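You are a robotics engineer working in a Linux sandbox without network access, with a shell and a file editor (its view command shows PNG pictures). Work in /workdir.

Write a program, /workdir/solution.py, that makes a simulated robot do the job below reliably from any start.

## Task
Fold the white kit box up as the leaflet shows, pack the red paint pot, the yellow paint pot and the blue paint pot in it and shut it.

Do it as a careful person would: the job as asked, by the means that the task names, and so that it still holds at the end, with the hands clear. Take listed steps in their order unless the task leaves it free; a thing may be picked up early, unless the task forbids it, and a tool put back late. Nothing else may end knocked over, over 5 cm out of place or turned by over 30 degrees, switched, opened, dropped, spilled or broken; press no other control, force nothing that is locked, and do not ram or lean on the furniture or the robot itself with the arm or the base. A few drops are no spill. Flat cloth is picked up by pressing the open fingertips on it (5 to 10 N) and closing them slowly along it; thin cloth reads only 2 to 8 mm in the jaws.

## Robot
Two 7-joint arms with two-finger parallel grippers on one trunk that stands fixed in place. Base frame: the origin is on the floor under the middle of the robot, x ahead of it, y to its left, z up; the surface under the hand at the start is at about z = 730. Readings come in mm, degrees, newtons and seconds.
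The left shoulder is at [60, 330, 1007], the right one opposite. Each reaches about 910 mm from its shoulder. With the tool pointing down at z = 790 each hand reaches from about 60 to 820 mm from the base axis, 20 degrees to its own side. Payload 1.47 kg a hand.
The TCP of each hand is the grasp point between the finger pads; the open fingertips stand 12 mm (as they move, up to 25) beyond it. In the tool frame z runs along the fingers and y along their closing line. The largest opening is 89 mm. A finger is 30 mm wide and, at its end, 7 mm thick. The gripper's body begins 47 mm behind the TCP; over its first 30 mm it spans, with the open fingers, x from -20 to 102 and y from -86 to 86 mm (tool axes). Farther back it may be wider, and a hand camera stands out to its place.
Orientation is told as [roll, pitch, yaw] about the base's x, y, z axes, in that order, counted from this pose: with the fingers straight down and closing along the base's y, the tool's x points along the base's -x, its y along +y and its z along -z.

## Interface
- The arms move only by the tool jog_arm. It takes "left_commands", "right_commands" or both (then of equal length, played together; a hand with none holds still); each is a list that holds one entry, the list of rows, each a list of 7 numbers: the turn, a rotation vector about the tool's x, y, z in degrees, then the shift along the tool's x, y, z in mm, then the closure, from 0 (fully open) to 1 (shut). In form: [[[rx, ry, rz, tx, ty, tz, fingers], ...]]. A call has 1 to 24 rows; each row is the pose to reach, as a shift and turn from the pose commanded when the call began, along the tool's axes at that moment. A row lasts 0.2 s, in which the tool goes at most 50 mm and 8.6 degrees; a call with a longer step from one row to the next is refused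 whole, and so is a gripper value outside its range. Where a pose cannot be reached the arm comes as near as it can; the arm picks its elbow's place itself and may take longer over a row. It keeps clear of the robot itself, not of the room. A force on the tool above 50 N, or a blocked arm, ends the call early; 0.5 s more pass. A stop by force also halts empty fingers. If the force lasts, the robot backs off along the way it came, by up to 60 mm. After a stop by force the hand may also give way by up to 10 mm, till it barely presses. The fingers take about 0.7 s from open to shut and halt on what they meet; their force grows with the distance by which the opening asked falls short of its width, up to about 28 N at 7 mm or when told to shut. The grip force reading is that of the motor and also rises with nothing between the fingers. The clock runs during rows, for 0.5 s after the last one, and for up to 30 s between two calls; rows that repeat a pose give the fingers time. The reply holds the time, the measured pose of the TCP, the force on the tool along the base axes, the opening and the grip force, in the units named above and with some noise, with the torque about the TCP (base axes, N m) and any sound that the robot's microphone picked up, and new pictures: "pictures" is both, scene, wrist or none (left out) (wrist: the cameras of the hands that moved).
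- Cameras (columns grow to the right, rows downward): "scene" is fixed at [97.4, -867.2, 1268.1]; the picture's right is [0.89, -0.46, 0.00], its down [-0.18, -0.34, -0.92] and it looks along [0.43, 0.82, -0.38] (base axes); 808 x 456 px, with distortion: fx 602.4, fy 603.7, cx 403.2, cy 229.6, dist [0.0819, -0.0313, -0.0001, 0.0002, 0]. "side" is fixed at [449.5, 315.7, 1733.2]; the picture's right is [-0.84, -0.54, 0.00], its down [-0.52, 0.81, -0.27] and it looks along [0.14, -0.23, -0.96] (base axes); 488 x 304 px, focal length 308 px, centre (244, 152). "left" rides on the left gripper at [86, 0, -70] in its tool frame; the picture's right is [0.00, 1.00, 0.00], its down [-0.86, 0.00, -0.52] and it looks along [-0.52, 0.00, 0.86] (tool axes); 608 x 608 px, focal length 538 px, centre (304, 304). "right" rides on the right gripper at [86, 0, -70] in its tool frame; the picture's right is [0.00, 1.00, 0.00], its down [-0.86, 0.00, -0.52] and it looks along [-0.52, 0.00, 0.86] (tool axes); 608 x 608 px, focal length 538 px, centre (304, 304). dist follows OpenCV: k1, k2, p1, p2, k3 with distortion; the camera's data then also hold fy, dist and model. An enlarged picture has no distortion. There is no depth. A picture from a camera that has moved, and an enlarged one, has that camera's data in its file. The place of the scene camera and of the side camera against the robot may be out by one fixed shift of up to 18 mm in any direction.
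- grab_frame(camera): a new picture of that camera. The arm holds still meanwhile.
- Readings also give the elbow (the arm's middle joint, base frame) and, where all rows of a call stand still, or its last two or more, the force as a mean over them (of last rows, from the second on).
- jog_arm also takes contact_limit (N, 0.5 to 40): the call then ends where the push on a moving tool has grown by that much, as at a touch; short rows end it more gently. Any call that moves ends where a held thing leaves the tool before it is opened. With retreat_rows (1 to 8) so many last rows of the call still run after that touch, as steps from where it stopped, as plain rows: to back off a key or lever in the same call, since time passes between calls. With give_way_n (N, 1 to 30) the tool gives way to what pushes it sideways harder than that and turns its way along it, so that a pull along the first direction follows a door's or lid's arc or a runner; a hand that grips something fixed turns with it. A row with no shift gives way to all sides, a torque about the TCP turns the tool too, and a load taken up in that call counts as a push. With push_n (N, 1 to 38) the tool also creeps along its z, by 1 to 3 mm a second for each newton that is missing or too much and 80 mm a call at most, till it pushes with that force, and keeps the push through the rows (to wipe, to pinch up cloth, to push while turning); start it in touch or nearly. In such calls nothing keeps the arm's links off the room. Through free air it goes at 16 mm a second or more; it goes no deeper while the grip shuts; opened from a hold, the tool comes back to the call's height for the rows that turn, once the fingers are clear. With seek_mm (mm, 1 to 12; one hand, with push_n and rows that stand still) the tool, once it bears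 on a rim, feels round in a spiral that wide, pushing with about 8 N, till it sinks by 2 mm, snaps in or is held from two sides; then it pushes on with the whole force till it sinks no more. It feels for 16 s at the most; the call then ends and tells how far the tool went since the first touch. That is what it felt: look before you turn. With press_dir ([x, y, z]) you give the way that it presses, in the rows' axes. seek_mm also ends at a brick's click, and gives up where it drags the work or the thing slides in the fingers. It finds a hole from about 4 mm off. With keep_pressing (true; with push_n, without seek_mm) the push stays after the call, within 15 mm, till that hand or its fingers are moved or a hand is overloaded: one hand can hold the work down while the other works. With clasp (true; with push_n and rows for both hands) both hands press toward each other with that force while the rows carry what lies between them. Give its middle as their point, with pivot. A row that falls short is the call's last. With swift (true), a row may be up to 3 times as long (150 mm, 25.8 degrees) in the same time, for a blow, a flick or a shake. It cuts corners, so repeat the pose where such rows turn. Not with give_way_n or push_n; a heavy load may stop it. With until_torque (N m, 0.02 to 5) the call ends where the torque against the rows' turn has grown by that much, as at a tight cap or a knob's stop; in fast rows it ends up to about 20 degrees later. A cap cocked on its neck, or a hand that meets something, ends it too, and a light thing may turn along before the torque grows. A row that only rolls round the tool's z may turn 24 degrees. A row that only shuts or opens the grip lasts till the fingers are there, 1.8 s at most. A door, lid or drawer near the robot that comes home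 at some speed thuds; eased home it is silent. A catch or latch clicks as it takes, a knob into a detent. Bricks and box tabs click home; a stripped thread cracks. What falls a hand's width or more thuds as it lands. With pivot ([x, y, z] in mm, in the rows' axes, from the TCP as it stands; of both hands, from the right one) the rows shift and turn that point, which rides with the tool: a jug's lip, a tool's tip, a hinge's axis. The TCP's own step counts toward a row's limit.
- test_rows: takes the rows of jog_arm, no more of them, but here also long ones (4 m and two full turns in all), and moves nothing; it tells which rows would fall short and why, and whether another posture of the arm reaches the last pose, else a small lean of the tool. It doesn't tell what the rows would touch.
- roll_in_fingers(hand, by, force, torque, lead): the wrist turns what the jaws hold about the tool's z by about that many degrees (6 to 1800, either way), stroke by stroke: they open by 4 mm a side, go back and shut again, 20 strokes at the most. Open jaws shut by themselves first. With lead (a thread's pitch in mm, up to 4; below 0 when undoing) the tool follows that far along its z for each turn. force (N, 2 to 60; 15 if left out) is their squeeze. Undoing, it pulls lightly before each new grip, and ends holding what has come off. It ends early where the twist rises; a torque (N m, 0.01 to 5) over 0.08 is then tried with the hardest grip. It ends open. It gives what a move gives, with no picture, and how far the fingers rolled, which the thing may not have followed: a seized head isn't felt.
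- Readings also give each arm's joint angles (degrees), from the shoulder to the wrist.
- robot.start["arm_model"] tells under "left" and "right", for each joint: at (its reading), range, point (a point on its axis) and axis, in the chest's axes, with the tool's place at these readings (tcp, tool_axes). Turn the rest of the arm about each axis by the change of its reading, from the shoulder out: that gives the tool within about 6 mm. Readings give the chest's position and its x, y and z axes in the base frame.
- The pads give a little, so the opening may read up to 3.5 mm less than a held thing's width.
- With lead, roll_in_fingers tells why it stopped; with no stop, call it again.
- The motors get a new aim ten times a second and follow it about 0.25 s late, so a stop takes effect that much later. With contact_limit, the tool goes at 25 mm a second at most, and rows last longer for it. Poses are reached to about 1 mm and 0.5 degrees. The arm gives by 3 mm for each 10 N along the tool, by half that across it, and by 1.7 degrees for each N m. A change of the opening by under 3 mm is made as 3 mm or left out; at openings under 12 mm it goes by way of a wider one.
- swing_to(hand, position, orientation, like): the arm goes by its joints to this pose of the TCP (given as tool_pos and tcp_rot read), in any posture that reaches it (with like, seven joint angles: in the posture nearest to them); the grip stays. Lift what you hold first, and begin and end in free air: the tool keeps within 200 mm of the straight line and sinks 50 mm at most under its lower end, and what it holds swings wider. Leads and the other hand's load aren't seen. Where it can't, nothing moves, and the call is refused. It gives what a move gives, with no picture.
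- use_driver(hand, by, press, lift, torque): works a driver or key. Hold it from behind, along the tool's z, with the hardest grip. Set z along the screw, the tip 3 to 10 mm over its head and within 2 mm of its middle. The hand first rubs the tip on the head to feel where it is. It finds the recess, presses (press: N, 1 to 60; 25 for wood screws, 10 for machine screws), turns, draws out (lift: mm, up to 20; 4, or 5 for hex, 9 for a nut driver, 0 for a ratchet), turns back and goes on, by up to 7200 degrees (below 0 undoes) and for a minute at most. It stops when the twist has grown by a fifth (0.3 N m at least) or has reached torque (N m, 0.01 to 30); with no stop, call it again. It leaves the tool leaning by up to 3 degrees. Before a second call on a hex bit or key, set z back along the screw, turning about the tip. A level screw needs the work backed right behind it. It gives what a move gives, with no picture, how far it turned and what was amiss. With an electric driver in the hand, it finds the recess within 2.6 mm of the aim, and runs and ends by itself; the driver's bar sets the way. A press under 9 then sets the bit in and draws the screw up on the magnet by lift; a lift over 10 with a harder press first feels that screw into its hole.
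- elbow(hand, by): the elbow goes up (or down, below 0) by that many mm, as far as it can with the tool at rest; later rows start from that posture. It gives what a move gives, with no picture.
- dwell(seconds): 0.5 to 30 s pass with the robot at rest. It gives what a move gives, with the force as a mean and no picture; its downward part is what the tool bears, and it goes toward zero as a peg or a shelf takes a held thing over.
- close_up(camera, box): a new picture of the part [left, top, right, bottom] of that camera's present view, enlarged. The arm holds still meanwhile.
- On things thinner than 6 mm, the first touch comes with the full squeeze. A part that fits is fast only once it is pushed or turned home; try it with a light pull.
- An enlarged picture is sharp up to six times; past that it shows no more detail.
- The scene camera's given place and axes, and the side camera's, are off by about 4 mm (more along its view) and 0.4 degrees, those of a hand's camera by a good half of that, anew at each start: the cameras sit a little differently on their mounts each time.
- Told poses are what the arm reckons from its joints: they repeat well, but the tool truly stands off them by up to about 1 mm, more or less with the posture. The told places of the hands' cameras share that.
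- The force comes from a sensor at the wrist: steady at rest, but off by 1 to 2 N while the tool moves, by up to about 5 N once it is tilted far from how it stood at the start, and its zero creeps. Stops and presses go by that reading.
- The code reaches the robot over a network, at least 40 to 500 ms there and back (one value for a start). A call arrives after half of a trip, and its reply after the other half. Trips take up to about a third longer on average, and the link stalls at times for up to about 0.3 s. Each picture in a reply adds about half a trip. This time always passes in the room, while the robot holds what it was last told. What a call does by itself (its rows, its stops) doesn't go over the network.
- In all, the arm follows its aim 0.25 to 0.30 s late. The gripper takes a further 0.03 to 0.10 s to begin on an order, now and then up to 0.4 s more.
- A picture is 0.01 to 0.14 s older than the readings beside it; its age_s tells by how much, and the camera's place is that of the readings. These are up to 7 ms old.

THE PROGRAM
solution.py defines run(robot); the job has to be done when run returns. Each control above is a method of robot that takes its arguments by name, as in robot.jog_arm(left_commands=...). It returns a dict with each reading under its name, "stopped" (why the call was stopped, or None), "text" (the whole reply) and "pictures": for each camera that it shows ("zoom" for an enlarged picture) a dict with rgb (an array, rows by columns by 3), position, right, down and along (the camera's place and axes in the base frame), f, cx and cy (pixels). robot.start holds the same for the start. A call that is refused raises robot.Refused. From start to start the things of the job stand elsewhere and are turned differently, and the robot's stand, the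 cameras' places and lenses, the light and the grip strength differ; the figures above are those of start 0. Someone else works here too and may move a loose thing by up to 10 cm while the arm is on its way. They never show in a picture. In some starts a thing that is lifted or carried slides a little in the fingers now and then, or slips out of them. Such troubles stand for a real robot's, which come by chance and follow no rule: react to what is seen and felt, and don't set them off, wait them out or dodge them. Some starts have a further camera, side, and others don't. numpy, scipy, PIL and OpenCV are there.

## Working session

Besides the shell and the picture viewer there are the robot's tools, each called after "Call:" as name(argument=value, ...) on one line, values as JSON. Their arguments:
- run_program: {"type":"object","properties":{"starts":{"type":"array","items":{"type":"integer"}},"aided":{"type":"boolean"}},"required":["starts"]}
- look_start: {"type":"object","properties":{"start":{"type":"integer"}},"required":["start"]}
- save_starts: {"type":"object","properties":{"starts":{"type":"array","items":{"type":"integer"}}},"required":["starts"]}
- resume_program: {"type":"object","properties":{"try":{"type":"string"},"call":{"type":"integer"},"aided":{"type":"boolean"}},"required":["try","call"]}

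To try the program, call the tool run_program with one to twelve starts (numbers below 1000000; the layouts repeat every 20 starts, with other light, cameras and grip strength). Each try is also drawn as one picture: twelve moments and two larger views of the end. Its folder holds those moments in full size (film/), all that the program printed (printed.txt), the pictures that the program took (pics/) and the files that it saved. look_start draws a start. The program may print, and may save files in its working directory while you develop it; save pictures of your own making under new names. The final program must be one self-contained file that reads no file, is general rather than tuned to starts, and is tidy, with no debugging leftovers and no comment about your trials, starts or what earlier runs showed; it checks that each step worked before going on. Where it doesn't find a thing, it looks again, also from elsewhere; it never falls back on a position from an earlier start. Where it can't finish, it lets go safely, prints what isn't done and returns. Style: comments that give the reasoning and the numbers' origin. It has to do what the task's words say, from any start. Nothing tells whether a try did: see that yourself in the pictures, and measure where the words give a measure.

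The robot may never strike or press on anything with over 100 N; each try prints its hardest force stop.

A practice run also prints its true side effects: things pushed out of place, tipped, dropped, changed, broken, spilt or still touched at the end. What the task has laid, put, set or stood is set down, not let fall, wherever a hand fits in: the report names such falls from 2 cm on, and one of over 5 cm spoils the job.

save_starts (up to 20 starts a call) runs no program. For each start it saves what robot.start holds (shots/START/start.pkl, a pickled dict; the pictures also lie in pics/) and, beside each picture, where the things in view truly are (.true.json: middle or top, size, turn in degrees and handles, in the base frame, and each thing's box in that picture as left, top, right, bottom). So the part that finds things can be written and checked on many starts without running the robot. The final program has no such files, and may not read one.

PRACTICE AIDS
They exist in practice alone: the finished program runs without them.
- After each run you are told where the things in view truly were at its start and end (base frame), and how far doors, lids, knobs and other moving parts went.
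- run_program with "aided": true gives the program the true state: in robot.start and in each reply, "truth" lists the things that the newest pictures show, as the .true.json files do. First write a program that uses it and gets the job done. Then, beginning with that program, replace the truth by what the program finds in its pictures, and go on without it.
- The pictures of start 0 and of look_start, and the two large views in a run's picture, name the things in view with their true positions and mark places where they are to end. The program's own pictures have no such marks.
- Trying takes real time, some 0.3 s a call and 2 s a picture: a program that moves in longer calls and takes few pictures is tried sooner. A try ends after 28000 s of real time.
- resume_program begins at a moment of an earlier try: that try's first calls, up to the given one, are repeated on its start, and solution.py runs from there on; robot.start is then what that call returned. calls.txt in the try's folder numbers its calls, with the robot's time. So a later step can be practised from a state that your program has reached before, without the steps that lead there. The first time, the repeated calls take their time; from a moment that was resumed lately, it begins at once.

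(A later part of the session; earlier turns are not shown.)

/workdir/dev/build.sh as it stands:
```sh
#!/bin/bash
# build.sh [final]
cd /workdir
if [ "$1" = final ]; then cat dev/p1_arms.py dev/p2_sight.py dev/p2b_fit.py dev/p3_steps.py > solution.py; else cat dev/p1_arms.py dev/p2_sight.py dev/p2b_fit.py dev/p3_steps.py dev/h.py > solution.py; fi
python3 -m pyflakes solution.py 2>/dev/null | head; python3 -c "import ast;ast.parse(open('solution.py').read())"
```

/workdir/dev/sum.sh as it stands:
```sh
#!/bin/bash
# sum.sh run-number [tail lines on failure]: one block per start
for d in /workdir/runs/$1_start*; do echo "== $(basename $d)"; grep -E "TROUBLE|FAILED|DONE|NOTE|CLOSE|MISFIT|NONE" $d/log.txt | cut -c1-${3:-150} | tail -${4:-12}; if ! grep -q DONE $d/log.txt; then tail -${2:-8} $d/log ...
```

Call:
run_program(starts=[8,16,13,10,0,17,12,3], aided=true)

```text
start 8: the program ran to its end; ended at 886 s after 395 calls; force stops 0; side effects: none; picture: runs/038_start8/film.png
truly, at the start (base frame, mm): white kit box middle [495.0, 72.0, 731.0], turned -3.0 degrees; red paint pot middle [639.0, -172.0, 744.0], turned -26.0 degrees; white kit box inside top [495.0, 74.0, 733.0], turned -3.0 degrees; yellow paint pot middle [330.0, -146.0, 744.0], turned 1.0 degrees; blue paint pot middle [493.0, -189.0, 744.0], turned 90.0 degrees; white kit box left back ear middle [377.0, 190.0, 731.0], turned to 0.0 degrees (shut 90.0, open 0.0); white kit box back wall middle [500.0, 186.0, 731.0], turned to -0.0 degrees (shut 90.0, open 0.0); white kit box left side middle [372.0, 78.0, 731.0], turned to 0.0 degrees (shut 90.0, open 0.0); white kit box left lid wing middle [392.0, 302.0, 731.0], turned to 0.0 degrees (shut 90.0, open 0.0);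 white kit box lid middle [504.0, 293.0, 731.0], turned to 0.0 degrees (shut 90.0, open 0.0); white kit box right back ear middle [623.0, 179.0, 731.0], turned to 0.0 degrees (shut 90.0, open 0.0); white kit box right side middle [618.0, 67.0, 731.0], turned to -0.0 degrees (shut 90.0, open 0.0); white kit box left front ear middle [367.0, -35.0, 731.0], turned to -0.0 degrees (shut 90.0, open 0.0); white kit box front wall middle [490.0, -41.0, 731.0], turned to -0.0 degrees (shut 90.0, open 0.0); white kit box right lid wing middle [617.0, 292.0, 731.0], turned to 0.0 degrees (shut 90.0, open 0.0); kit box leaflet middle [741.0, 105.0, 863.0], turned -91.0 degrees
truly, at the end (base frame, mm): white kit box middle [431.0, 28.0, 731.0], turned 0.0 degrees; red paint pot middle [478.0, 56.0, 747.0], turned -29.0 degrees; white kit box inside top [431.0, 30.0, 733.0], turned 0.0 degrees; yellow paint pot middle [385.0, 56.0, 747.0], turned -9.0 degrees; blue paint pot middle [431.0, 4.0, 747.0], turned 83.0 degrees; white kit box wall top middle [431.0, -56.0, 786.0], turned to 74.0 degrees (shut 90.0, open 0.0); white kit box back wall middle [431.0, 116.0, 758.0], turned to 87.8 degrees (shut 90.0, open 0.0); white kit box front wall middle [431.0, -59.0, 758.0], turned to 89.7 degrees (shut 90.0, open 0.0); white kit box inner wall middle [431.0, -52.0, 760.0], turned to 104.9 degrees (shut 90.0, open 0.0); white kit box right back ear middle [499.0, 111.0, 758.0], turned to 89.8 degrees (shut 90.0, open 0.0); white kit box left back ear middle [364.0, 111.0, 758.0], turned to 89.8 degrees (shut 90.0, open 0.0); white kit box right front ear middle [499.0, -55.0, 758.0], turned to 89.6 degrees (shut 90.0, open 0.0); white kit box left front ear middle [364.0, -56.0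, 758.0], turned to 89.6 degrees (shut 90.0, open 0.0); white kit box lid flap middle [431.0, -47.0, 756.0], turned to 85.3 degrees (shut 90.0, open 0.0); white kit box lid middle [431.0, 35.0, 781.0], turned to 94.5 degrees (shut 90.0, open 0.0)
truly, parts that move: white kit box left back ear turns from 90 (shut) to 0 (open) degrees: 0 at the start, -23.2 to 167.8 on the way, 89.8 at the end; white kit box back wall turns from 90 (shut) to 0 (open) degrees: -0 at the start, -0.2 to 90.5 on the way, 87.8 at the end; white kit box left side turns from 90 (shut) to 0 (open) degrees: 0 at the start, 0 to 144.6 on the way, 89.7 at the end; white kit box left lid wing turns from 90 (shut) to 0 (open) degrees: 0 at the start, 0 to 171 on the way, 98.3 at the end; white kit box lid turns from 90 (shut) to 0 (open) degrees: 0 at the start, -1 to 94.5 on the way, 94.5 at the end; white kit box right back ear turns from 90 (shut) to 0 (open) degrees: 0 at the start, -11.1 to 169.6 on the way, 89.8 at the end; white kit box right side turns from 90 (shut) to 0 (open) degrees: -0 at the start, -0 to 140 on the way, 89.7 at the end; white kit box left front ear turns from 90 (shut) to 0 (open) degrees: -0 at the start, -23.2 to 168.1 on the way, 89.6 at the end

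start 16: the program ran to its end; ended at 517 s after 233 calls; force stops 0; side effects: none; picture: runs/038_start16/film.png
truly, at the start (base frame, mm): white kit box middle [511.0, 281.0, 731.0], turned 168.0 degrees; red paint pot middle [507.0, -151.0, 744.0], turned 13.0 degrees; white kit box inside top [510.0, 279.0, 733.0], turned 168.0 degrees; yellow paint pot middle [613.0, -135.0, 744.0], turned -135.0 degrees; blue paint pot middle [705.0, -179.0, 744.0], turned -50.0 degrees; white kit box right back ear middle [367.0, 196.0, 731.0], turned to 0.0 degrees (shut 90.0, open 0.0); white kit box right side middle [390.0, 306.0, 731.0], turned to 0.0 degrees (shut 90.0, open 0.0); white kit box lid flap middle [444.0, -37.0, 731.0], turned to 0.0 degrees (shut 90.0, open 0.0); white kit box back wall middle [487.0, 170.0, 731.0], turned to -0.0 degrees (shut 90.0, open 0.0); white kit box right lid wing middle [354.0, 84.0, 731.0], turned to 0.0 degrees (shut 90.0, open 0.0); white kit box right front ear middle [414.0, 416.0, 731.0], turned to -0.0 degrees (shut 90.0, open 0.0); white kit box lid middle [465.0, 64.0, 731.0], turned to -0.0 degrees (shut 90.0, open 0.0); white kit box front wall middle [534.0, 391.0, 731.0], turned to -0.0 degrees (shut 90.0, open 0.0); white kit box wall top middle [540.0, 421.0, 731.0], turned to -0.0 degrees (shut 90.0, open 0.0); white kit box left back ear middle [608.0, 145.0, 731.0], turned to 0.0 degrees (shut 90.0, open 0.0); white kit box left side middle [631.0, 255.0, 731.0], turned to 0.0 degrees (shut 90.0, open 0.0)
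truly, at the end (base frame, mm): white kit box middle [463.0, 186.0, 731.0], turned -179.0 degrees; red paint pot middle [542.0, -214.0, 744.0], turned 6.0 degrees; white kit box inside top [463.0, 184.0, 733.0], turned -179.0 degrees; yellow paint pot middle [632.0, -229.0, 744.0], turned -144.0 degrees; blue paint pot middle [705.0, -179.0, 744.0], turned -50.0 degrees; white kit box back wall middle [464.0, 73.0, 732.0], turned to 0.0 degrees (shut 90.0, open 0.0); white kit box right back ear middle [396.0, 103.0, 759.0], turned to 91.7 degrees (shut 90.0, open 0.0); white kit box left back ear middle [532.0, 104.0, 759.0], turned to 90.5 degrees (shut 90.0, open 0.0); white kit box lid middle [466.0, -35.0, 732.0], turned to -0.0 degrees (shut 90.0, open 0.0); white kit box right lid wing middle [353.0, -40.0, 732.0], turned to 0.0 degrees (shut 90.0, open 0.0); white kit box left lid wing middle [579.0, -37.0, 732.0], turned to 0.0 degrees (shut 90.0, open 0.0); white kit box right side middle [366.0, 185.0, 758.0], turned to 88.8 degrees (shut 90.0, open 0.0); white kit box left side middle [560.0, 187.0, 758.0], turned to 88.8 degrees (shut 90.0, open 0.0); white kit box lid flap middle [467.0, -139.0, 732.0], turned to 0.0 degrees (shut 90.0, open 0.0); white kit box wall top middle [462.0, 270.0, 785.0], turned to 80.5 degrees (shut 90.0, open 0.0); white kit box inner wall middle [462.0, 266.0, 760.0], turned to 98.7 degrees (shut 90.0, open 0.0)
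truly, parts that move: white kit box right back ear turns from 90 (shut) to 0 (open) degrees: 0 at the start, -21.1 to 169.9 on the way, 91.7 at the end; white kit box right side turns from 90 (shut) to 0 (open) degrees: 0 at the start, 0 to 143.8 on the way, 88.8 at the end; white kit box lid flap turns from 90 (shut) to 0 (open) degrees: 0 at the start, 0 to 0 on the way, 0 at the end; white kit box back wall turns from 90 (shut) to 0 (open) degrees: -0 at the start, -0 to 0.4 on the way, 0 at the end; white kit box right lid wing turns from 90 (shut) to 0 (open) degrees: 0 at the start, 0 to 0 on the way, 0 at the end; white kit box right front ear turns from 90 (shut) to 0 (open) degrees: -0 at the start, -21.1 to 169.1 on the way, 89.6 at the end; white kit box lid turns from 90 (shut) to 0 (open) degrees: -0 at the start, -0.3 to -0 on the way, -0 at the end; white kit box front wall turns from 90 (shut) to 0 (open) degrees: -0 at the start, -0.1 to 91 on the way, 89.5 at the end
Could not fold up the lid's flap: the left hand cannot reach its place.
Could not fold up the lid's flap: the left hand cannot reach its place.

start 13: the program ran to its end; ended at 824 s after 380 calls; force stops 0; side effects: none; picture: runs/038_start13/film.png
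truly, at the start (base frame, mm): white kit box middle [438.0, 122.0, 731.0], turned -11.0 degrees; red paint pot middle [655.0, -100.0, 744.0], turned -19.0 degrees; white kit box inside top [438.0, 124.0, 733.0], turned -11.0 degrees; yellow paint pot middle [509.0, -224.0, 744.0], turned 86.0 degrees; blue paint pot middle [657.0, -233.0, 744.0], turned 76.0 degrees; white kit box back wall middle [459.0, 233.0, 731.0], turned to -0.0 degrees (shut 90.0, open 0.0); white kit box left side middle [317.0, 145.0, 731.0], turned to -0.0 degrees (shut 90.0, open 0.0); white kit box right side middle [559.0, 99.0, 731.0], turned to 0.0 degrees (shut 90.0, open 0.0); white kit box front wall middle [416.0, 11.0, 731.0], turned to -0.0 degrees (shut 90.0, open 0.0); white kit box left back ear middle [338.0, 256.0, 731.0], turned to 0.0 degrees (shut 90.0, open 0.0); white kit box right back ear middle [580.0, 209.0, 731.0], turned to 0.0 degrees (shut 90.0, open 0.0); white kit box wall top middle [410.0, -19.0, 731.0], turned to -0.0 degrees (shut 90.0, open 0.0); white kit box left front ear middle [296.0, 35.0, 731.0], turned to -0.0 degrees (shut 90.0, open 0.0); white kit box right front ear middle [537.0, -12.0, 731.0], turned to -0.0 degrees (shut 90.0, open 0.0); white kit box lid middle [480.0, 339.0, 731.0], turned to 0.0 degrees (shut 90.0, open 0.0); white kit box inner wall middle [405.0, -47.0, 731.0], turned to -0.0 degrees (shut 90.0, open 0.0)
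truly, at the end (base frame, mm): white kit box middle [430.0, 28.0, 731.0], turned 1.0 degrees; red paint pot middle [476.0, 57.0, 747.0], turned -27.0 degrees; white kit box inside top [430.0, 29.0, 733.0], turned 1.0 degrees; yellow paint pot middle [382.0, 53.0, 747.0], turned 86.0 degrees; blue paint pot middle [430.0, 4.0, 747.0], turned 81.0 degrees; white kit box wall top middle [431.0, -56.0, 786.0], turned to 73.8 degrees (shut 90.0, open 0.0); white kit box back wall middle [428.0, 115.0, 758.0], turned to 87.7 degrees (shut 90.0, open 0.0); white kit box front wall middle [431.0, -59.0, 758.0], turned to 89.7 degrees (shut 90.0, open 0.0); white kit box inner wall middle [431.0, -52.0, 760.0], turned to 105.2 degrees (shut 90.0, open 0.0); white kit box right back ear middle [495.0, 112.0, 758.0], turned to 89.5 degrees (shut 90.0, open 0.0); white kit box left back ear middle [361.0, 110.0, 758.0], turned to 89.5 degrees (shut 90.0, open 0.0); white kit box left front ear middle [364.0, -57.0, 758.0], turned to 89.6 degrees (shut 90.0, open 0.0); white kit box right front ear middle [499.0, -54.0, 758.0], turned to 89.6 degrees (shut 90.0, open 0.0); white kit box lid flap middle [431.0, -47.0, 758.0], turned to 86.0 degrees (shut 90.0, open 0.0); kit box leaflet middle [745.0, 192.0, 863.0], turned -101.0 degrees; white kit box lid middle [430.0, 35.0, 782.0], turned to 93.8 degrees (shut 90.0, open 0.0)
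truly, parts that move: white kit box back wall turns from 90 (shut) to 0 (open) degrees: -0 at the start, -0.1 to 90.5 on the way, 87.7 at the end; white kit box left side turns from 90 (shut) to 0 (open) degrees: -0 at the start, -0 to 146.3 on the way, 89.5 at the end; white kit box right side turns from 90 (shut) to 0 (open) degrees: 0 at the start, 0 to 140 on the way, 89.5 at the end; white kit box front wall turns from 90 (shut) to 0 (open) degrees: -0 at the start, -0.1 to 90.9 on the way, 89.7 at the end; white kit box left back ear turns from 90 (shut) to 0 (open) degrees: 0 at the start, -27.9 to 169.7 on the way, 89.5 at the end; white kit box right back ear turns from 90 (shut) to 0 (open) degrees: 0 at the start, -11.1 to 170.3 on the way, 89.5 at the end; white kit box wall top turns from 90 (shut) to 0 (open) degrees: -0 at the start, -0 to 80.4 on the way, 73.8 at the end; white kit box left front ear turns from 90 (shut) to 0 (open) degrees: -0 at the start, -27.9 to 168.9 on the way, 89.6 at the end

start 10: the program ran to its end; ended at 831 s after 380 calls; force stops 0; side effects: none; picture: runs/038_start10/film.png
truly, at the start (base frame, mm): white kit box middle [460.0, 92.0, 731.0], turned 27.0 degrees; red paint pot middle [492.0, -261.0, 744.0], turned -37.0 degrees; white kit box inside top [460.0, 93.0, 733.0], turned 27.0 degrees; yellow paint pot middle [347.0, -288.0, 744.0], turned 33.0 degrees; blue paint pot middle [625.0, -153.0, 744.0], turned 13.0 degrees; white kit box back wall middle [410.0, 193.0, 731.0], turned to -0.0 degrees (shut 90.0, open 0.0); white kit box right side middle [571.0, 147.0, 731.0], turned to 0.0 degrees (shut 90.0, open 0.0); white kit box left side middle [350.0, 37.0, 731.0],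 turned to 0.0 degrees (shut 90.0, open 0.0); white kit box front wall middle [511.0, -9.0, 731.0], turned to -0.0 degrees (shut 90.0, open 0.0); white kit box right back ear middle [520.0, 248.0, 731.0], turned to 0.0 degrees (shut 90.0, open 0.0); white kit box left back ear middle [300.0, 137.0, 731.0], turned to 0.0 degrees (shut 90.0, open 0.0); white kit box wall top middle [525.0, -36.0, 731.0], turned to -0.0 degrees (shut 90.0, open 0.0); white kit box right front ear middle [621.0, 47.0, 731.0], turned to -0.0 degrees (shut 90.0, open 0.0); white kit box left front ear middle [401.0, -64.0, 731.0], turned to -0.0 degrees (shut 90.0, open 0.0); white kit box lid middle [361.0, 290.0, 731.0], turned to -0.0 degrees (shut 90.0, open 0.0); white kit box inner wall middle [538.0, -62.0, 731.0], turned to -0.0 degrees (shut 90.0, open 0.0)
truly, at the end (base frame, mm): white kit box middle [428.0, 28.0, 731.0], turned 1.0 degrees; red paint pot middle [475.0, 57.0, 747.0], turned -34.0 degrees; white kit box inside top [428.0, 30.0, 733.0], turned 1.0 degrees; yellow paint pot middle [380.0, 55.0, 747.0], turned 37.0 degrees; blue paint pot middle [427.0, 7.0, 747.0], turned 9.0 degrees; white kit box wall top middle [429.0, -55.0, 785.0], turned to 74.2 degrees (shut 90.0, open 0.0); white kit box back wall middle [427.0, 116.0, 758.0], turned to 87.8 degrees (shut 90.0, open 0.0); white kit box front wall middle [429.0, -59.0, 758.0], turned to 89.7 degrees (shut 90.0, open 0.0); white kit box inner wall middle [429.0, -52.0, 760.0], turned to 104.8 degrees (shut 90.0, open 0.0); white kit box left back ear middle [360.0, 110.0, 758.0], turned to 90.1 degrees (shut 90.0, open 0.0); white kit box right front ear middle [496.0, -55.0, 758.0], turned to 89.6 degrees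 (shut 90.0, open 0.0); white kit box right back ear middle [494.0, 112.0, 758.0], turned to 90.1 degrees (shut 90.0, open 0.0); white kit box left front ear middle [361.0, -56.0, 758.0], turned to 89.6 degrees (shut 90.0, open 0.0); white kit box lid flap middle [429.0, -47.0, 756.0], turned to 85.3 degrees (shut 90.0, open 0.0); white kit box lid middle [428.0, 35.0, 781.0], turned to 94.5 degrees (shut 90.0, open 0.0)
truly, parts that move: white kit box back wall turns from 90 (shut) to 0 (open) degrees: -0 at the start, -0.1 to 90.5 on the way, 87.8 at the end; white kit box right side turns from 90 (shut) to 0 (open) degrees: 0 at the start, 0 to 142.6 on the way, 89.7 at the end; white kit box left side turns from 90 (shut) to 0 (open) degrees: 0 at the start, 0 to 143.4 on the way, 89.7 at the end; white kit box front wall turns from 90 (shut) to 0 (open) degrees: -0 at the start, -0.1 to 90.9 on the way, 89.7 at the end; white kit box right back ear turns from 90 (shut) to 0 (open) degrees: 0 at the start, -17.6 to 167.2 on the way, 90.1 at the end; white kit box left back ear turns from 90 (shut) to 0 (open) degrees: 0 at the start, -19.9 to 170 on the way, 90.1 at the end; white kit box wall top turns from 90 (shut) to 0 (open) degrees: -0 at the start, -0 to 80.8 on the way, 74.2 at the end; white kit box right front ear turns from 90 (shut) to 0 (open) degrees: -0 at the start, -17.7 to 170.5 on the way, 89.6 at the end

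start 0: the program ran to its end; ended at 907 s after 404 calls; force stops 0; side effects: none; picture: runs/038_start0/film.png
truly, at the start (base frame, mm): white kit box middle [642.0, 188.0, 731.0], turned -15.0 degrees; red paint pot middle [558.0, -56.0, 744.0], turned -14.0 degrees; white kit box inside top [643.0, 190.0, 733.0], turned -15.0 degrees; yellow paint pot middle [561.0, -178.0, 744.0], turned 109.0 degrees; blue paint pot middle [672.0, -159.0, 744.0], turned -153.0 degrees; white kit box left side middle [523.0, 221.0, 731.0], turned to 0.0 degrees (shut 90.0, open 0.0); white kit box left back ear middle [553.0, 329.0, 731.0], turned to 0.0 degrees (shut 90.0, open 0.0); white kit box left front ear middle [494.0, 112.0, 731.0], turned to -0.0 degrees (shut 90.0, open 0.0); white kit box back wall middle [672.0, 298.0, 731.0], turned to -0.0 degrees (shut 90.0, open 0.0); white kit box left lid wing middle [593.0, 435.0, 731.0], turned to 0.0 degrees (shut 90.0, open 0.0); white kit box front wall middle [612.0, 79.0, 731.0], turned to -0.0 degrees (shut 90.0, open 0.0); white kit box wall top middle [604.0, 50.0, 731.0], turned to -0.0 degrees (shut 90.0, open 0.0); white kit box inner wall middle [597.0, 22.0, 731.0], turned to -0.0 degrees (shut 90.0, open 0.0); white kit box lid middle [701.0, 402.0, 731.0], turned to 0.0 degrees (shut 90.0, open 0.0); white kit box right side middle [761.0, 156.0, 731.0], turned to 0.0 degrees (shut 90.0, open 0.0); white kit box right back ear middle [790.0, 264.0, 731.0], turned to 0.0 degrees (shut 90.0, open 0.0)
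truly, at the end (base frame, mm): white kit box middle [569.0, 30.0, 731.0], turned 1.0 degrees; red paint pot middle [616.0, 57.0, 747.0], turned -24.0 degrees; white kit box inside top [569.0, 31.0, 733.0], turned 1.0 degrees; yellow paint pot middle [522.0, 57.0, 747.0], turned 104.0 degrees; blue paint pot middle [569.0, 6.0, 747.0], turned -156.0 degrees; white kit box wall top middle [569.0, -54.0, 785.0], turned to 74.1 degrees (shut 90.0, open 0.0); white kit box back wall middle [568.0, 117.0, 758.0], turned to 87.8 degrees (shut 90.0, open 0.0); white kit box front wall middle [569.0, -57.0, 758.0], turned to 89.7 degrees (shut 90.0, open 0.0); white kit box inner wall middle [569.0, -50.0, 760.0], turned to 104.9 degrees (shut 90.0, open 0.0); white kit box left back ear middle [500.0, 112.0, 758.0], turned to 90.0 degrees (shut 90.0, open 0.0); white kit box right front ear middle [637.0, -53.0, 758.0], turned to 89.6 degrees (shut 90.0, open 0.0); white kit box right back ear middle [635.0, 114.0, 758.0], turned to 90.0 degrees (shut 90.0, open 0.0); white kit box left front ear middle [502.0, -55.0, 758.0], turned to 89.6 degrees (shut 90.0, open 0.0); white kit box lid flap middle [569.0, -46.0, 756.0], turned to 85.3 degrees (shut 90.0, open 0.0); white kit box lid middle [568.0, 37.0, 781.0], turned to 94.5 degrees (shut 90.0, open 0.0)
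truly, parts that move: white kit box left side turns from 90 (shut) to 0 (open) degrees: 0 at the start, 0 to 143.7 on the way, 89.7 at the end; white kit box left back ear turns from 90 (shut) to 0 (open) degrees: 0 at the start, -20.9 to 168.2 on the way, 90 at the end; white kit box left front ear turns from 90 (shut) to 0 (open) degrees: -0 at the start, -20.9 to 167 on the way, 89.6 at the end; white kit box back wall turns from 90 (shut) to 0 (open) degrees: -0 at the start, -0.2 to 90.5 on the way, 87.8 at the end; white kit box left lid wing turns from 90 (shut) to 0 (open) degrees: 0 at the start, 0 to 171.2 on the way, 98.7 at the end; white kit box front wall turns from 90 (shut) to 0 (open) degrees: -0 at the start, -0.1 to 91.5 on the way, 89.7 at the end; white kit box wall top turns from 90 (shut) to 0 (open) degrees: -0 at the start, -0.1 to 80.6 on the way, 74.1 at the end; white kit box inner wall turns from 90 (shut) to 0 (open) degrees: -0 at the start, -0 to 123.7 on the way, 104.9 at the end

start 17: the program ran to its end; ended at 828 s after 389 calls; force stops 0; side effects: none; picture: runs/038_start17/film.png
truly, at the start (base frame, mm): white kit box middle [600.0, 121.0, 731.0], turned 22.0 degrees; red paint pot middle [633.0, -173.0, 744.0], turned 177.0 degrees; white kit box inside top [600.0, 123.0, 733.0], turned 22.0 degrees; yellow paint pot middle [536.0, -196.0, 744.0], turned -168.0 degrees; blue paint pot middle [714.0, -263.0, 744.0], turned -14.0 degrees; white kit box left back ear middle [444.0, 180.0, 731.0], turned to 0.0 degrees (shut 90.0, open 0.0); white kit box left lid wing middle [413.0, 289.0, 731.0], turned to 0.0 degrees (shut 90.0, open 0.0); white kit box left side middle [486.0, 76.0, 731.0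], turned to 0.0 degrees (shut 90.0, open 0.0); white kit box back wall middle [558.0, 227.0, 731.0], turned to -0.0 degrees (shut 90.0, open 0.0); white kit box lid middle [518.0, 327.0, 731.0], turned to -0.0 degrees (shut 90.0, open 0.0); white kit box left front ear middle [528.0, -29.0, 731.0], turned to -0.0 degrees (shut 90.0, open 0.0); white kit box lid flap middle [480.0, 423.0, 731.0], turned to 0.0 degrees (shut 90.0, open 0.0); white kit box right back ear middle [673.0, 272.0, 731.0], turned to 0.0 degrees (shut 90.0, open 0.0); white kit box right lid wing middle [622.0, 372.0, 731.0], turned to 0.0 degrees (shut 90.0, open 0.0); white kit box front wall middle [642.0, 16.0, 731.0], turned to -0.0 degrees (shut 90.0, open 0.0); white kit box right side middle [715.0, 167.0, 731.0], turned to 0.0 degrees (shut 90.0, open 0.0)
truly, at the end (base frame, mm): white kit box middle [567.0, 29.0, 731.0], turned 1.0 degrees; red paint pot middle [613.0, 57.0, 747.0], turned 175.0 degrees; white kit box inside top [567.0, 31.0, 733.0], turned 1.0 degrees; yellow paint pot middle [520.0, 56.0, 747.0], turned -170.0 degrees; blue paint pot middle [568.0, 6.0, 747.0], turned -7.0 degrees; white kit box wall top middle [569.0, -54.0, 785.0], turned to 74.9 degrees (shut 90.0, open 0.0); white kit box back wall middle [565.0, 117.0, 758.0], turned to 87.8 degrees (shut 90.0, open 0.0); white kit box front wall middle [569.0, -57.0, 758.0], turned to 89.7 degrees (shut 90.0, open 0.0); white kit box inner wall middle [569.0, -50.0, 760.0], turned to 104.1 degrees (shut 90.0, open 0.0); white kit box right back ear middle [632.0, 114.0, 758.0], turned to 89.6 degrees (shut 90.0, open 0.0); white kit box left back ear middle [498.0, 111.0, 758.0], turned to 89.6 degrees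 (shut 90.0, open 0.0); white kit box right front ear middle [636.0, -52.0, 758.0], turned to 89.6 degrees (shut 90.0, open 0.0); white kit box left front ear middle [502.0, -56.0, 758.0], turned to 89.6 degrees (shut 90.0, open 0.0); white kit box lid flap middle [569.0, -46.0, 756.0], turned to 85.3 degrees (shut 90.0, open 0.0); white kit box lid middle [567.0, 37.0, 781.0], turned to 94.5 degrees (shut 90.0, open 0.0)
truly, parts that move: white kit box left back ear turns from 90 (shut) to 0 (open) degrees: 0 at the start, -15.2 to 167.9 on the way, 89.6 at the end; white kit box left lid wing turns from 90 (shut) to 0 (open) degrees: 0 at the start, -0.1 to 169.5 on the way, 97.2 at the end; white kit box left side turns from 90 (shut) to 0 (open) degrees: 0 at the start, 0 to 142 on the way, 89.7 at the end; white kit box back wall turns from 90 (shut) to 0 (open) degrees: -0 at the start, -0.1 to 90.5 on the way, 87.8 at the end; white kit box lid turns from 90 (shut) to 0 (open) degrees: -0 at the start, -0.9 to 94.5 on the way, 94.5 at the end; white kit box left front ear turns from 90 (shut) to 0 (open) degrees: -0 at the start, -15.3 to 167.4 on the way, 89.6 at the end; white kit box lid flap turns from 90 (shut) to 0 (open) degrees: 0 at the start, 0 to 103.3 on the way, 85.3 at the end; white kit box right back ear turns from 90 (shut) to 0 (open) degrees: 0 at the start, -13 to 167.9 on the way, 89.6 at the end

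start 12: the program ran to its end; ended at 870 s after 389 calls; force stops 0; side effects: none; picture: runs/038_start12/film.png
truly, at the start (base frame, mm): white kit box middle [476.0, 37.0, 731.0], turned -14.0 degrees; red paint pot middle [358.0, -190.0, 744.0], turned -27.0 degrees; white kit box inside top [477.0, 38.0, 733.0], turned -14.0 degrees; yellow paint pot middle [483.0, -311.0, 744.0], turned 39.0 degrees; blue paint pot middle [553.0, -226.0, 744.0], turned -77.0 degrees; white kit box front wall middle [449.0, -73.0, 731.0], turned to -0.0 degrees (shut 90.0, open 0.0); white kit box left side middle [357.0, 67.0, 731.0], turned to 0.0 degrees (shut 90.0, open 0.0); white kit box back wall middle [504.0, 146.0, 731.0], turned to -0.0 degrees (shut 90.0, open 0.0); white kit box wall top middle [441.0, -102.0, 731.0], turned to -0.0 degrees (shut 90.0, open 0.0); white kit box right side middle [596.0, 6.0, 731.0], turned to 0.0 degrees (shut 90.0, open 0.0); white kit box left front ear middle [330.0, -42.0, 731.0], turned to -0.0 degrees (shut 90.0, open 0.0); white kit box inner wall middle [434.0, -131.0, 731.0], turned to -0.0 degrees (shut 90.0, open 0.0); white kit box left back ear middle [385.0, 176.0, 731.0], turned to 0.0 degrees (shut 90.0, open 0.0); white kit box right front ear middle [568.0, -103.0, 731.0], turned to -0.0 degrees (shut 90.0, open 0.0); white kit box right back ear middle [623.0, 116.0, 731.0], turned to 0.0 degrees (shut 90.0, open 0.0); white kit box lid middle [531.0, 251.0, 731.0], turned to 0.0 degrees (shut 90.0, open 0.0)
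truly, at the end (base frame, mm): white kit box middle [425.0, 28.0, 731.0], turned 1.0 degrees; red paint pot middle [471.0, 57.0, 747.0], turned -35.0 degrees; white kit box inside top [425.0, 30.0, 733.0], turned 1.0 degrees; yellow paint pot middle [379.0, 54.0, 747.0], turned 50.0 degrees; blue paint pot middle [427.0, 4.0, 747.0], turned -75.0 degrees; white kit box wall top middle [427.0, -55.0, 786.0], turned to 73.0 degrees (shut 90.0, open 0.0); white kit box back wall middle [424.0, 116.0, 758.0], turned to 87.8 degrees (shut 90.0, open 0.0); white kit box front wall middle [427.0, -59.0, 758.0], turned to 89.7 degrees (shut 90.0, open 0.0); white kit box inner wall middle [427.0, -52.0, 760.0], turned to 105.9 degrees (shut 90.0, open 0.0); white kit box left back ear middle [356.0, 110.0, 758.0], turned to 89.5 degrees (shut 90.0, open 0.0); white kit box right back ear middle [491.0, 113.0, 758.0], turned to 89.5 degrees (shut 90.0, open 0.0); white kit box right front ear middle [494.0, -54.0, 758.0], turned to 89.6 degrees (shut 90.0, open 0.0); white kit box left front ear middle [359.0, -57.0, 758.0], turned to 89.6 degrees (shut 90.0, open 0.0); white kit box lid flap middle [427.0, -47.0, 756.0], turned to 85.3 degrees (shut 90.0, open 0.0); white kit box lid middle [425.0, 35.0, 781.0], turned to 94.5 degrees (shut 90.0, open 0.0)
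truly, parts that move: white kit box front wall turns from 90 (shut) to 0 (open) degrees: -0 at the start, -0.1 to 91.5 on the way, 89.7 at the end; white kit box left side turns from 90 (shut) to 0 (open) degrees: 0 at the start, 0 to 142 on the way, 89.7 at the end; white kit box back wall turns from 90 (shut) to 0 (open) degrees: -0 at the start, -0.1 to 90.5 on the way, 87.8 at the end; white kit box wall top turns from 90 (shut) to 0 (open) degrees: -0 at the start, -0 to 80.7 on the way, 73 at the end; white kit box right side turns from 90 (shut) to 0 (open) degrees: 0 at the start, 0 to 141.9 on the way, 89.7 at the end; white kit box left front ear turns from 90 (shut) to 0 (open) degrees: -0 at the start, -15.8 to 166 on the way, 89.6 at the end; white kit box inner wall turns from 90 (shut) to 0 (open) degrees: -0 at the start, -0 to 127.7 on the way, 105.9 at the end; white kit box left back ear turns from 90 (shut) to 0 (open) degrees: 0 at the start, -15.7 to 168.9 on the way, 89.5 at the end

start 3: the program ran to its end; ended at 838 s after 401 calls; force stops 0; side effects: none; picture: runs/038_start3/film.png
truly, at the start (base frame, mm): white kit box middle [551.0, 110.0, 731.0], turned 28.0 degrees; red paint pot middle [528.0, -161.0, 744.0], turned -12.0 degrees; white kit box inside top [551.0, 112.0, 733.0], turned 28.0 degrees; yellow paint pot middle [638.0, -298.0, 744.0], turned -53.0 degrees; blue paint pot middle [556.0, -246.0, 744.0], turned 149.0 degrees; white kit box left side middle [442.0, 53.0, 731.0], turned to 0.0 degrees (shut 90.0, open 0.0); white kit box left back ear middle [390.0, 153.0, 731.0], turned to 0.0 degrees (shut 90.0, open 0.0); white kit box back wall middle [499.0, 211.0, 731.0], turned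 to -0.0 degrees (shut 90.0, open 0.0); white kit box left front ear middle [494.0, -46.0, 731.0], turned to -0.0 degrees (shut 90.0, open 0.0); white kit box left lid wing middle [348.0, 257.0, 731.0], turned to 0.0 degrees (shut 90.0, open 0.0); white kit box lid middle [449.0, 306.0, 731.0], turned to 0.0 degrees (shut 90.0, open 0.0); white kit box front wall middle [604.0, 10.0, 731.0], turned to -0.0 degrees (shut 90.0, open 0.0); white kit box wall top middle [618.0, -17.0, 731.0], turned to -0.0 degrees (shut 90.0, open 0.0); white kit box inner wall middle [631.0, -43.0, 731.0], turned to -0.0 degrees (shut 90.0, open 0.0); white kit box right side middle [661.0, 167.0, 731.0], turned to 0.0 degrees (shut 90.0, open 0.0); white kit box right back ear middle [608.0, 267.0, 731.0], turned to 0.0 degrees (shut 90.0, open 0.0)
truly, at the end (base frame, mm): white kit box middle [518.0, 28.0, 731.0], turned 1.0 degrees; red paint pot middle [564.0, 59.0, 747.0], turned -19.0 degrees; white kit box inside top [518.0, 30.0, 733.0], turned 1.0 degrees; yellow paint pot middle [469.0, 56.0, 747.0], turned -44.0 degrees; blue paint pot middle [517.0, 6.0, 747.0], turned 141.0 degrees; white kit box wall top middle [519.0, -55.0, 785.0], turned to 74.8 degrees (shut 90.0, open 0.0); white kit box back wall middle [517.0, 116.0, 758.0], turned to 87.8 degrees (shut 90.0, open 0.0); white kit box front wall middle [519.0, -58.0, 758.0], turned to 89.7 degrees (shut 90.0, open 0.0); white kit box inner wall middle [519.0, -51.0, 760.0], turned to 104.2 degrees (shut 90.0, open 0.0); white kit box right front ear middle [586.0, -54.0, 758.0], turned to 89.6 degrees (shut 90.0, open 0.0); white kit box left back ear middle [450.0, 111.0, 758.0], turned to 89.8 degrees (shut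 90.0, open 0.0); white kit box right back ear middle [584.0, 112.0, 758.0], turned to 89.8 degrees (shut 90.0, open 0.0); white kit box left front ear middle [451.0, -56.0, 758.0], turned to 89.6 degrees (shut 90.0, open 0.0); white kit box lid flap middle [519.0, -47.0, 756.0], turned to 85.3 degrees (shut 90.0, open 0.0); white kit box lid middle [518.0, 35.0, 781.0], turned to 94.5 degrees (shut 90.0, open 0.0)
truly, parts that move: white kit box left side turns from 90 (shut) to 0 (open) degrees: 0 at the start, 0 to 143.5 on the way, 89.7 at the end; white kit box left back ear turns from 90 (shut) to 0 (open) degrees: 0 at the start, -20.1 to 166.4 on the way, 89.8 at the end; white kit box back wall turns from 90 (shut) to 0 (open) degrees: -0 at the start, -0.1 to 90.5 on the way, 87.8 at the end; white kit box left front ear turns from 90 (shut) to 0 (open) degrees: -0 at the start, -20.2 to 166.8 on the way, 89.6 at the end; white kit box left lid wing turns from 90 (shut) to 0 (open) degrees: 0 at the start, -0.1 to 171.1 on the way, 98.2 at the end; white kit box lid turns from 90 (shut) to 0 (open) degrees: 0 at the start, -0.9 to 94.5 on the way, 94.5 at the end; white kit box front wall turns from 90 (shut) to 0 (open) degrees: -0 at the start, -0.1 to 91 on the way, 89.7 at the end; white kit box wall top turns from 90 (shut) to 0 (open) degrees: -0 at the start, -0 to 80.9 on the way, 74.8 at the end
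Could not pack the blue pot: the fingers have missed the blue pot.
```

```bash
cd /workdir; dev/build.sh final; cp solution.py dev/fallback_038.py; dev/sum.sh 038 4 130 10; awk 'NR%35<6' /tmp/mon.txt | head -24
```

```text
== 038_start0
  NOTE stopped in row 7 (right hand): the held thing left the tool; the commanded pose is now the measured one [-1.9, -0.9, 4.2] [
  NOTE stopped in row 2 (right hand): the held thing left the tool; the commanded pose is now the measured one [-2.0, -1.1, 3.7] [
  NOTE heard: click, click
LOOK 380 (569.0,29.0,1.0) NS=89 FS=89 NBE=91 FBE=92 NFE=90 FFE=90 FW=90 WT=74 IW=105 BW=36 NW=99 FWG=99 LF=54 err [ 0.1 -0.6] -0.3
LOOK 382 NONE TRUE (569.0,29.0,1.0) NS=89 FS=89 NBE=91 FBE=92 NFE=90 FFE=90 FW=90 WT=74 IW=105 BW=36 LID=12 NW=99 FWG=99 LF=54
LOOK 384 (569.0,29.0,1.0) NS=89 FS=89 NBE=91 FBE=92 NFE=90 FFE=90 FW=90 WT=74 IW=105 BW=36 NW=99 FWG=99 LF=54 err [1.4 2.2] -0.4 F
LOOK 404 (569.0,30.0,0.5) NS=89 FS=89 NBE=90 FBE=90 NFE=90 FFE=90 FW=90 WT=74 IW=105 BW=88 LID=94 NW=99 FWG=99 LF=85 err [-0.6 -0.
DONE t 906.4
LOOK 384 (569.0,29.0,1.0) NS=89 FS=89 NBE=91 FBE=92 NFE=90 FFE=90 FW=90 WT=74 IW=105 BW=36 NW=99 FWG=99 LF=54 err [1.4 2.2] -0.4 FW:88 WT:74 IW:105 BW:45 LID:-1 LF:56 NS:87 NBE:87 NFE:90 NW:100 FS:90 FBE:87 FFE:90 FWG:105 MISFIT
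LOOK 404 (569.0,30.0,0.5) NS=89 FS=89 NBE=90 FBE=90 NFE=90 FFE=90 FW=90 WT=74 IW=105 BW=88 LID=94 NW=99 FWG=99 LF=85 err [-0.6 -0.7] 0.2 BW:47 LID:92 LF:86 MISFIT
== 038_start10
LOOK 63 (426.0,186.0,-0.0) NS=85 NBE=-7 NFE=-7 err [1.8 3.3] -0.1 NS:83 FS:-1 MISFIT
  NOTE heard: click, click
LOOK 356 (428.0,28.0,0.7) NS=89 FS=89 NBE=91 FBE=90 NFE=90 FFE=90 FW=90 WT=74 IW=105 BW=36 NW=96 FWG=99 LF=53 err [0.3 1.1] -0.0 B
LOOK 358 NONE TRUE (428.0,28.0,1.0) NS=89 FS=89 NBE=91 FBE=90 NFE=90 FFE=90 FW=90 WT=74 IW=105 BW=36 LID=13 NW=96 FWG=99 LF=53
LOOK 360 (428.0,28.0,0.7) NS=89 FS=89 NBE=91 FBE=90 NFE=90 FFE=90 FW=90 WT=74 IW=105 BW=36 NW=96 FWG=99 LF=53 err [3.2 4.7] 0.0 FW
DONE t 830.8
LOOK 360 (428.0,28.0,0.7) NS=89 FS=89 NBE=91 FBE=90 NFE=90 FFE=90 FW=90 WT=74 IW=105 BW=36 NW=96 FWG=99 LF=53 err [3.2 4.7] 0.0 FW:87 WT:74 IW:105 BW:47 LID:-5 LF:55 NS:85 NBE:87 NFE:90 NW:97 FS:91 FBE:87 FFE:90 FWG:107 MISFIT
LOOK 380 (428.0,28.0,0.7) NS=89 FS=89 NBE=90 FBE=90 NFE=90 FFE=90 FW=90 WT=74 IW=105 BW=88 LID=94 NW=96 FWG=99 LF=85 err [1.2 1.3] -0.4 BW:88 LID:93 LF:86 
== 038_start12
  NOTE stopped in row 13 (right hand): the held thing left the tool; the commanded pose is now the measured one [-0.4, 0.2, 5.1] [
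  NOTE stopped in row 8 (right hand): the held thing left the tool; the commanded pose is now the measured one [-0.2, 0.3, 5.3] [-
  NOTE stopped in row 3 (right hand): the held thing left the tool; the commanded pose is now the measured one [-0.2, -0.1, 5.4] [
  NOTE heard: click, click
LOOK 365 (427.0,27.0,1.3) NS=89 FS=89 NBE=91 FBE=91 NFE=90 FFE=90 FW=90 WT=73 IW=106 BW=36 NW=98 FWG=96 LF=55 err [ 1.6 -0.9] -0.1
LOOK 367 NONE TRUE (427.0,27.0,1.0) NS=89 FS=89 NBE=91 FBE=91 NFE=90 FFE=90 FW=90 WT=73 IW=106 BW=36 LID=13 NW=98 FWG=96 LF=55
LOOK 369 (427.0,27.0,1.3) NS=89 FS=89 NBE=91 FBE=91 NFE=90 FFE=90 FW=90 WT=73 IW=106 BW=36 NW=98 FWG=96 LF=55 err [ 1.4 -0.1] -0.1
DONE t 869.5
LOOK 369 (427.0,27.0,1.3) NS=89 FS=89 NBE=91 FBE=91 NFE=90 FFE=90 FW=90 WT=73 IW=106 BW=36 NW=98 FWG=96 LF=55 err [ 1.4 -0.1] -0.1 FW:89 WT:73 IW:106 BW:41 LID:7 LF:56 NS:88 NBE:89 NFE:90 NW:99 FS:88 FBE:88 FFE:90 FWG:98 MISFIT
LOOK 389 (425.0,28.0,1.0) NS=89 FS=89 NBE=90 FBE=90 NFE=90 FFE=90 FW=90 WT=73 IW=106 BW=88 LID=94 NW=98 FWG=96 LF=85 err [0.7 0.3] 0.4 BW:88 LID:93 LF:86 
== 038_start13
  NOTE heard: click, click
LOOK 356 (430.0,28.0,1.0) NS=89 FS=89 NBE=91 FBE=91 NFE=90 FFE=90 FW=90 WT=74 IW=105 BW=36 NW=97 FWG=96 LF=54 err [ 0.3 -1.6] 0.3 
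LOOK 358 NONE TRUE (430.0,28.0,1.0) NS=89 FS=89 NBE=91 FBE=91 NFE=90 FFE=90 FW=90 WT=74 IW=105 BW=36 LID=12 NW=97 FWG=96 LF=54
LOOK 360 (430.0,28.0,1.0) NS=89 FS=89 NBE=91 FBE=91 NFE=90 FFE=90 FW=90 WT=74 IW=105 BW=36 NW=97 FWG=96 LF=54 err [-0.3 -0.4] 0.2 
DONE t 823.9
LOOK 360 (430.0,28.0,1.0) NS=89 FS=89 NBE=91 FBE=91 NFE=90 FFE=90 FW=90 WT=74 IW=105 BW=36 NW=97 FWG=96 LF=54 err [-0.3 -0.4] 0.2 FW:90 WT:73 IW:105 BW:39 LID:8 LF:55 NS:88 NBE:89 NFE:90 NW:98 FS:88 FBE:89 FFE:90 FWG:98 MISFIT
LOOK 380 (430.0,28.0,1.0) NS=89 FS=89 NBE=90 FBE=90 NFE=90 FFE=90 FW=90 WT=74 IW=105 BW=88 LID=94 NW=97 FWG=96 LF=86 err [-0.5 -0.3] 0.1 BW:88 LID:93 LF:86 
== 038_start16
  NOTE stopped in row 4 (left hand): the held thing left the tool; the commanded pose is now the measured one [0.1, -0.5, 0.9] [1.
  NOTE heard: click, click
  NOTE left hand out of reach, approached as far as the arm can: row 12 (row 12: joint 1, 7 at its end (1 is at the shoulder); sho
TROUBLE the left hand cannot reach its place
  NOTE left hand out of reach, approached as far as the arm can: row 1 (row 1: joint 1, 7 at its end (1 is at the shoulder); short
TROUBLE the left hand cannot reach its place
FAILED fold up the lid's flap
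  NOTE left hand out of reach, approached as far as the arm can: row 1 (row 1: joint 1, 7 at its end (1 is at the shoulder); short by 15.0 mm and 4.0 
 233 l approach<hold [ -1.6 156.1 100.1] F [-0.2 -0.2 -0.1] w 0.0 q [102 -38 174] 
TROUBLE the left hand cannot reach its place
FAILED fold up the lid's flap
== 038_start17
  NOTE stopped in row 8 (right hand): the held thing left the tool; the commanded pose is now the measured one [-0.3, -1.0, 3.2] [
  NOTE stopped in row 1 (right hand): the held thing left the tool; the commanded pose is now the measured one [-1.5, -0.4, 4.2] [
  NOTE heard: click, click
LOOK 365 (568.0,29.0,1.5) NS=89 FS=89 NBE=90 FBE=90 NFE=90 FFE=90 FW=90 WT=75 IW=104 BW=36 NW=97 FWG=96 LF=54 err [-0.2 -1.7] 0.0 
LOOK 367 NONE TRUE (568.0,29.0,2.0) NS=89 FS=89 NBE=90 FBE=90 NFE=90 FFE=90 FW=90 WT=75 IW=104 BW=36 LID=12 NW=97 FWG=96 LF=54
LOOK 369 (568.0,29.0,1.5) NS=89 FS=89 NBE=90 FBE=90 NFE=90 FFE=90 FW=90 WT=75 IW=104 BW=36 NW=97 FWG=96 LF=54 err [-0.6 -0.4] 0.0 
DONE t 827.3
LOOK 369 (568.0,29.0,1.5) NS=89 FS=89 NBE=90 FBE=90 NFE=90 FFE=90 FW=90 WT=75 IW=104 BW=36 NW=97 FWG=96 LF=54 err [-0.6 -0.4] 0.0 FW:90 WT:74 IW:104 BW:39 LID:7 LF:55 NS:88 NBE:87 NFE:90 NW:98 FS:89 FBE:86 FFE:90 FWG:99 MISFIT
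LOOK 389 (567.0,29.0,1.3) NS=89 FS=89 NBE=90 FBE=90 NFE=90 FFE=90 FW=90 WT=75 IW=104 BW=88 LID=94 NW=97 FWG=96 LF=85 err [-1.1  2. ] 0.4 BW:88 LID:93 LF:86 
== 038_start3
LOOK 172 (518.0,188.0,0.5) NS=85 FS=83 NBE=89 FBE=93 NFE=96 FFE=96 err [ 0.3 -0.2] 0.1 NS:85 FS:90 MISFIT
  NOTE stopped in row 1 (right hand): the held thing left the tool; the commanded pose is now the measured one [-2.2, -0.3, 4.3] [
  NOTE heard: click, click
TROUBLE the fingers have missed the blue pot
LOOK 377 (519.0,28.0,1.0) NS=89 FS=89 NBE=89 FBE=93 NFE=90 FFE=90 FW=90 WT=75 IW=104 BW=36 NW=98 FWG=97 LF=54 err [-0.1  0.7] -0.3
LOOK 379 NONE TRUE (519.0,28.0,1.0) NS=89 FS=89 NBE=89 FBE=93 NFE=90 FFE=90 FW=90 WT=75 IW=104 BW=36 LID=12 NW=98 FWG=97 LF=54
LOOK 381 (519.0,28.0,1.0) NS=89 FS=89 NBE=89 FBE=93 NFE=90 FFE=90 FW=90 WT=75 IW=104 BW=36 NW=98 FWG=97 LF=54 err [0.4 0.9] -0.3 F
DONE t 837.7
LOOK 381 (519.0,28.0,1.0) NS=89 FS=89 NBE=89 FBE=93 NFE=90 FFE=90 FW=90 WT=75 IW=104 BW=36 NW=98 FWG=97 LF=54 err [0.4 0.9] -0.3 FW:90 WT:74 IW:104 BW:39 LID:9 LF:55 NS:88 NBE:86 NFE:90 NW:99 FS:88 FBE:90 FFE:90 FWG:99 MISFIT
LOOK 401 (518.0,28.0,0.7) NS=89 FS=89 NBE=90 FBE=90 NFE=90 FFE=90 FW=90 WT=75 IW=104 BW=88 LID=94 NW=98 FWG=97 LF=85 err [0.4 0.6] -0.0 BW:88 LID:93 LF:86 
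== 038_start8
  NOTE stopped in row 8 (right hand): the held thing left the tool; the commanded pose is now the measured one [-0.1, 0.9, 4.0] [1
  NOTE heard: click, click
LOOK 371 (433.0,28.0,-0.0) NS=89 FS=89 NBE=91 FBE=92 NFE=90 FFE=90 FW=90 WT=74 IW=105 BW=36 NW=99 FWG=98 LF=54 err [-2.1  0.4] -0.
LOOK 373 NONE TRUE (433.0,28.0,0.0) NS=89 FS=89 NBE=91 FBE=92 NFE=90 FFE=90 FW=90 WT=74 IW=105 BW=36 LID=12 NW=99 FWG=98 LF=54
LOOK 375 (433.0,28.0,-0.0) NS=89 FS=89 NBE=91 FBE=92 NFE=90 FFE=90 FW=90 WT=74 IW=105 BW=36 NW=99 FWG=98 LF=54 err [-0.   2.5] -0.
DONE t 885.7
LOOK 375 (433.0,28.0,-0.0) NS=89 FS=89 NBE=91 FBE=92 NFE=90 FFE=90 FW=90 WT=74 IW=105 BW=36 NW=99 FWG=98 LF=54 err [-0.   2.5] -0.0 FW:89 WT:73 IW:105 BW:43 LID:2 LF:55 NS:86 NBE:87 NFE:90 NW:99 FS:90 FBE:89 FFE:90 FWG:103 MISFIT
LOOK 395 (431.0,28.0,-0.0) NS=89 FS=89 NBE=90 FBE=90 NFE=90 FFE=90 FW=90 WT=74 IW=105 BW=88 LID=94 NW=99 FWG=98 LF=85 err [-0.8  1.3] -0.1 BW:88 LID:93 LF:86 
18:31
18:02
Mem:            3984         304        3636          13         263        3680
  RSS %CPU CMD
13372  0.2 /process_api --firecracker-init --addr 0.0.0.0:2024 --max-ws-buffer-size 32768 --block-lo
18:13
Mem:            3984        1260        2608          13         340        2724
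  RSS %CPU CMD
18:23
Mem:            3984        1137        2768          13         305        2847
  RSS %CPU CMD
```

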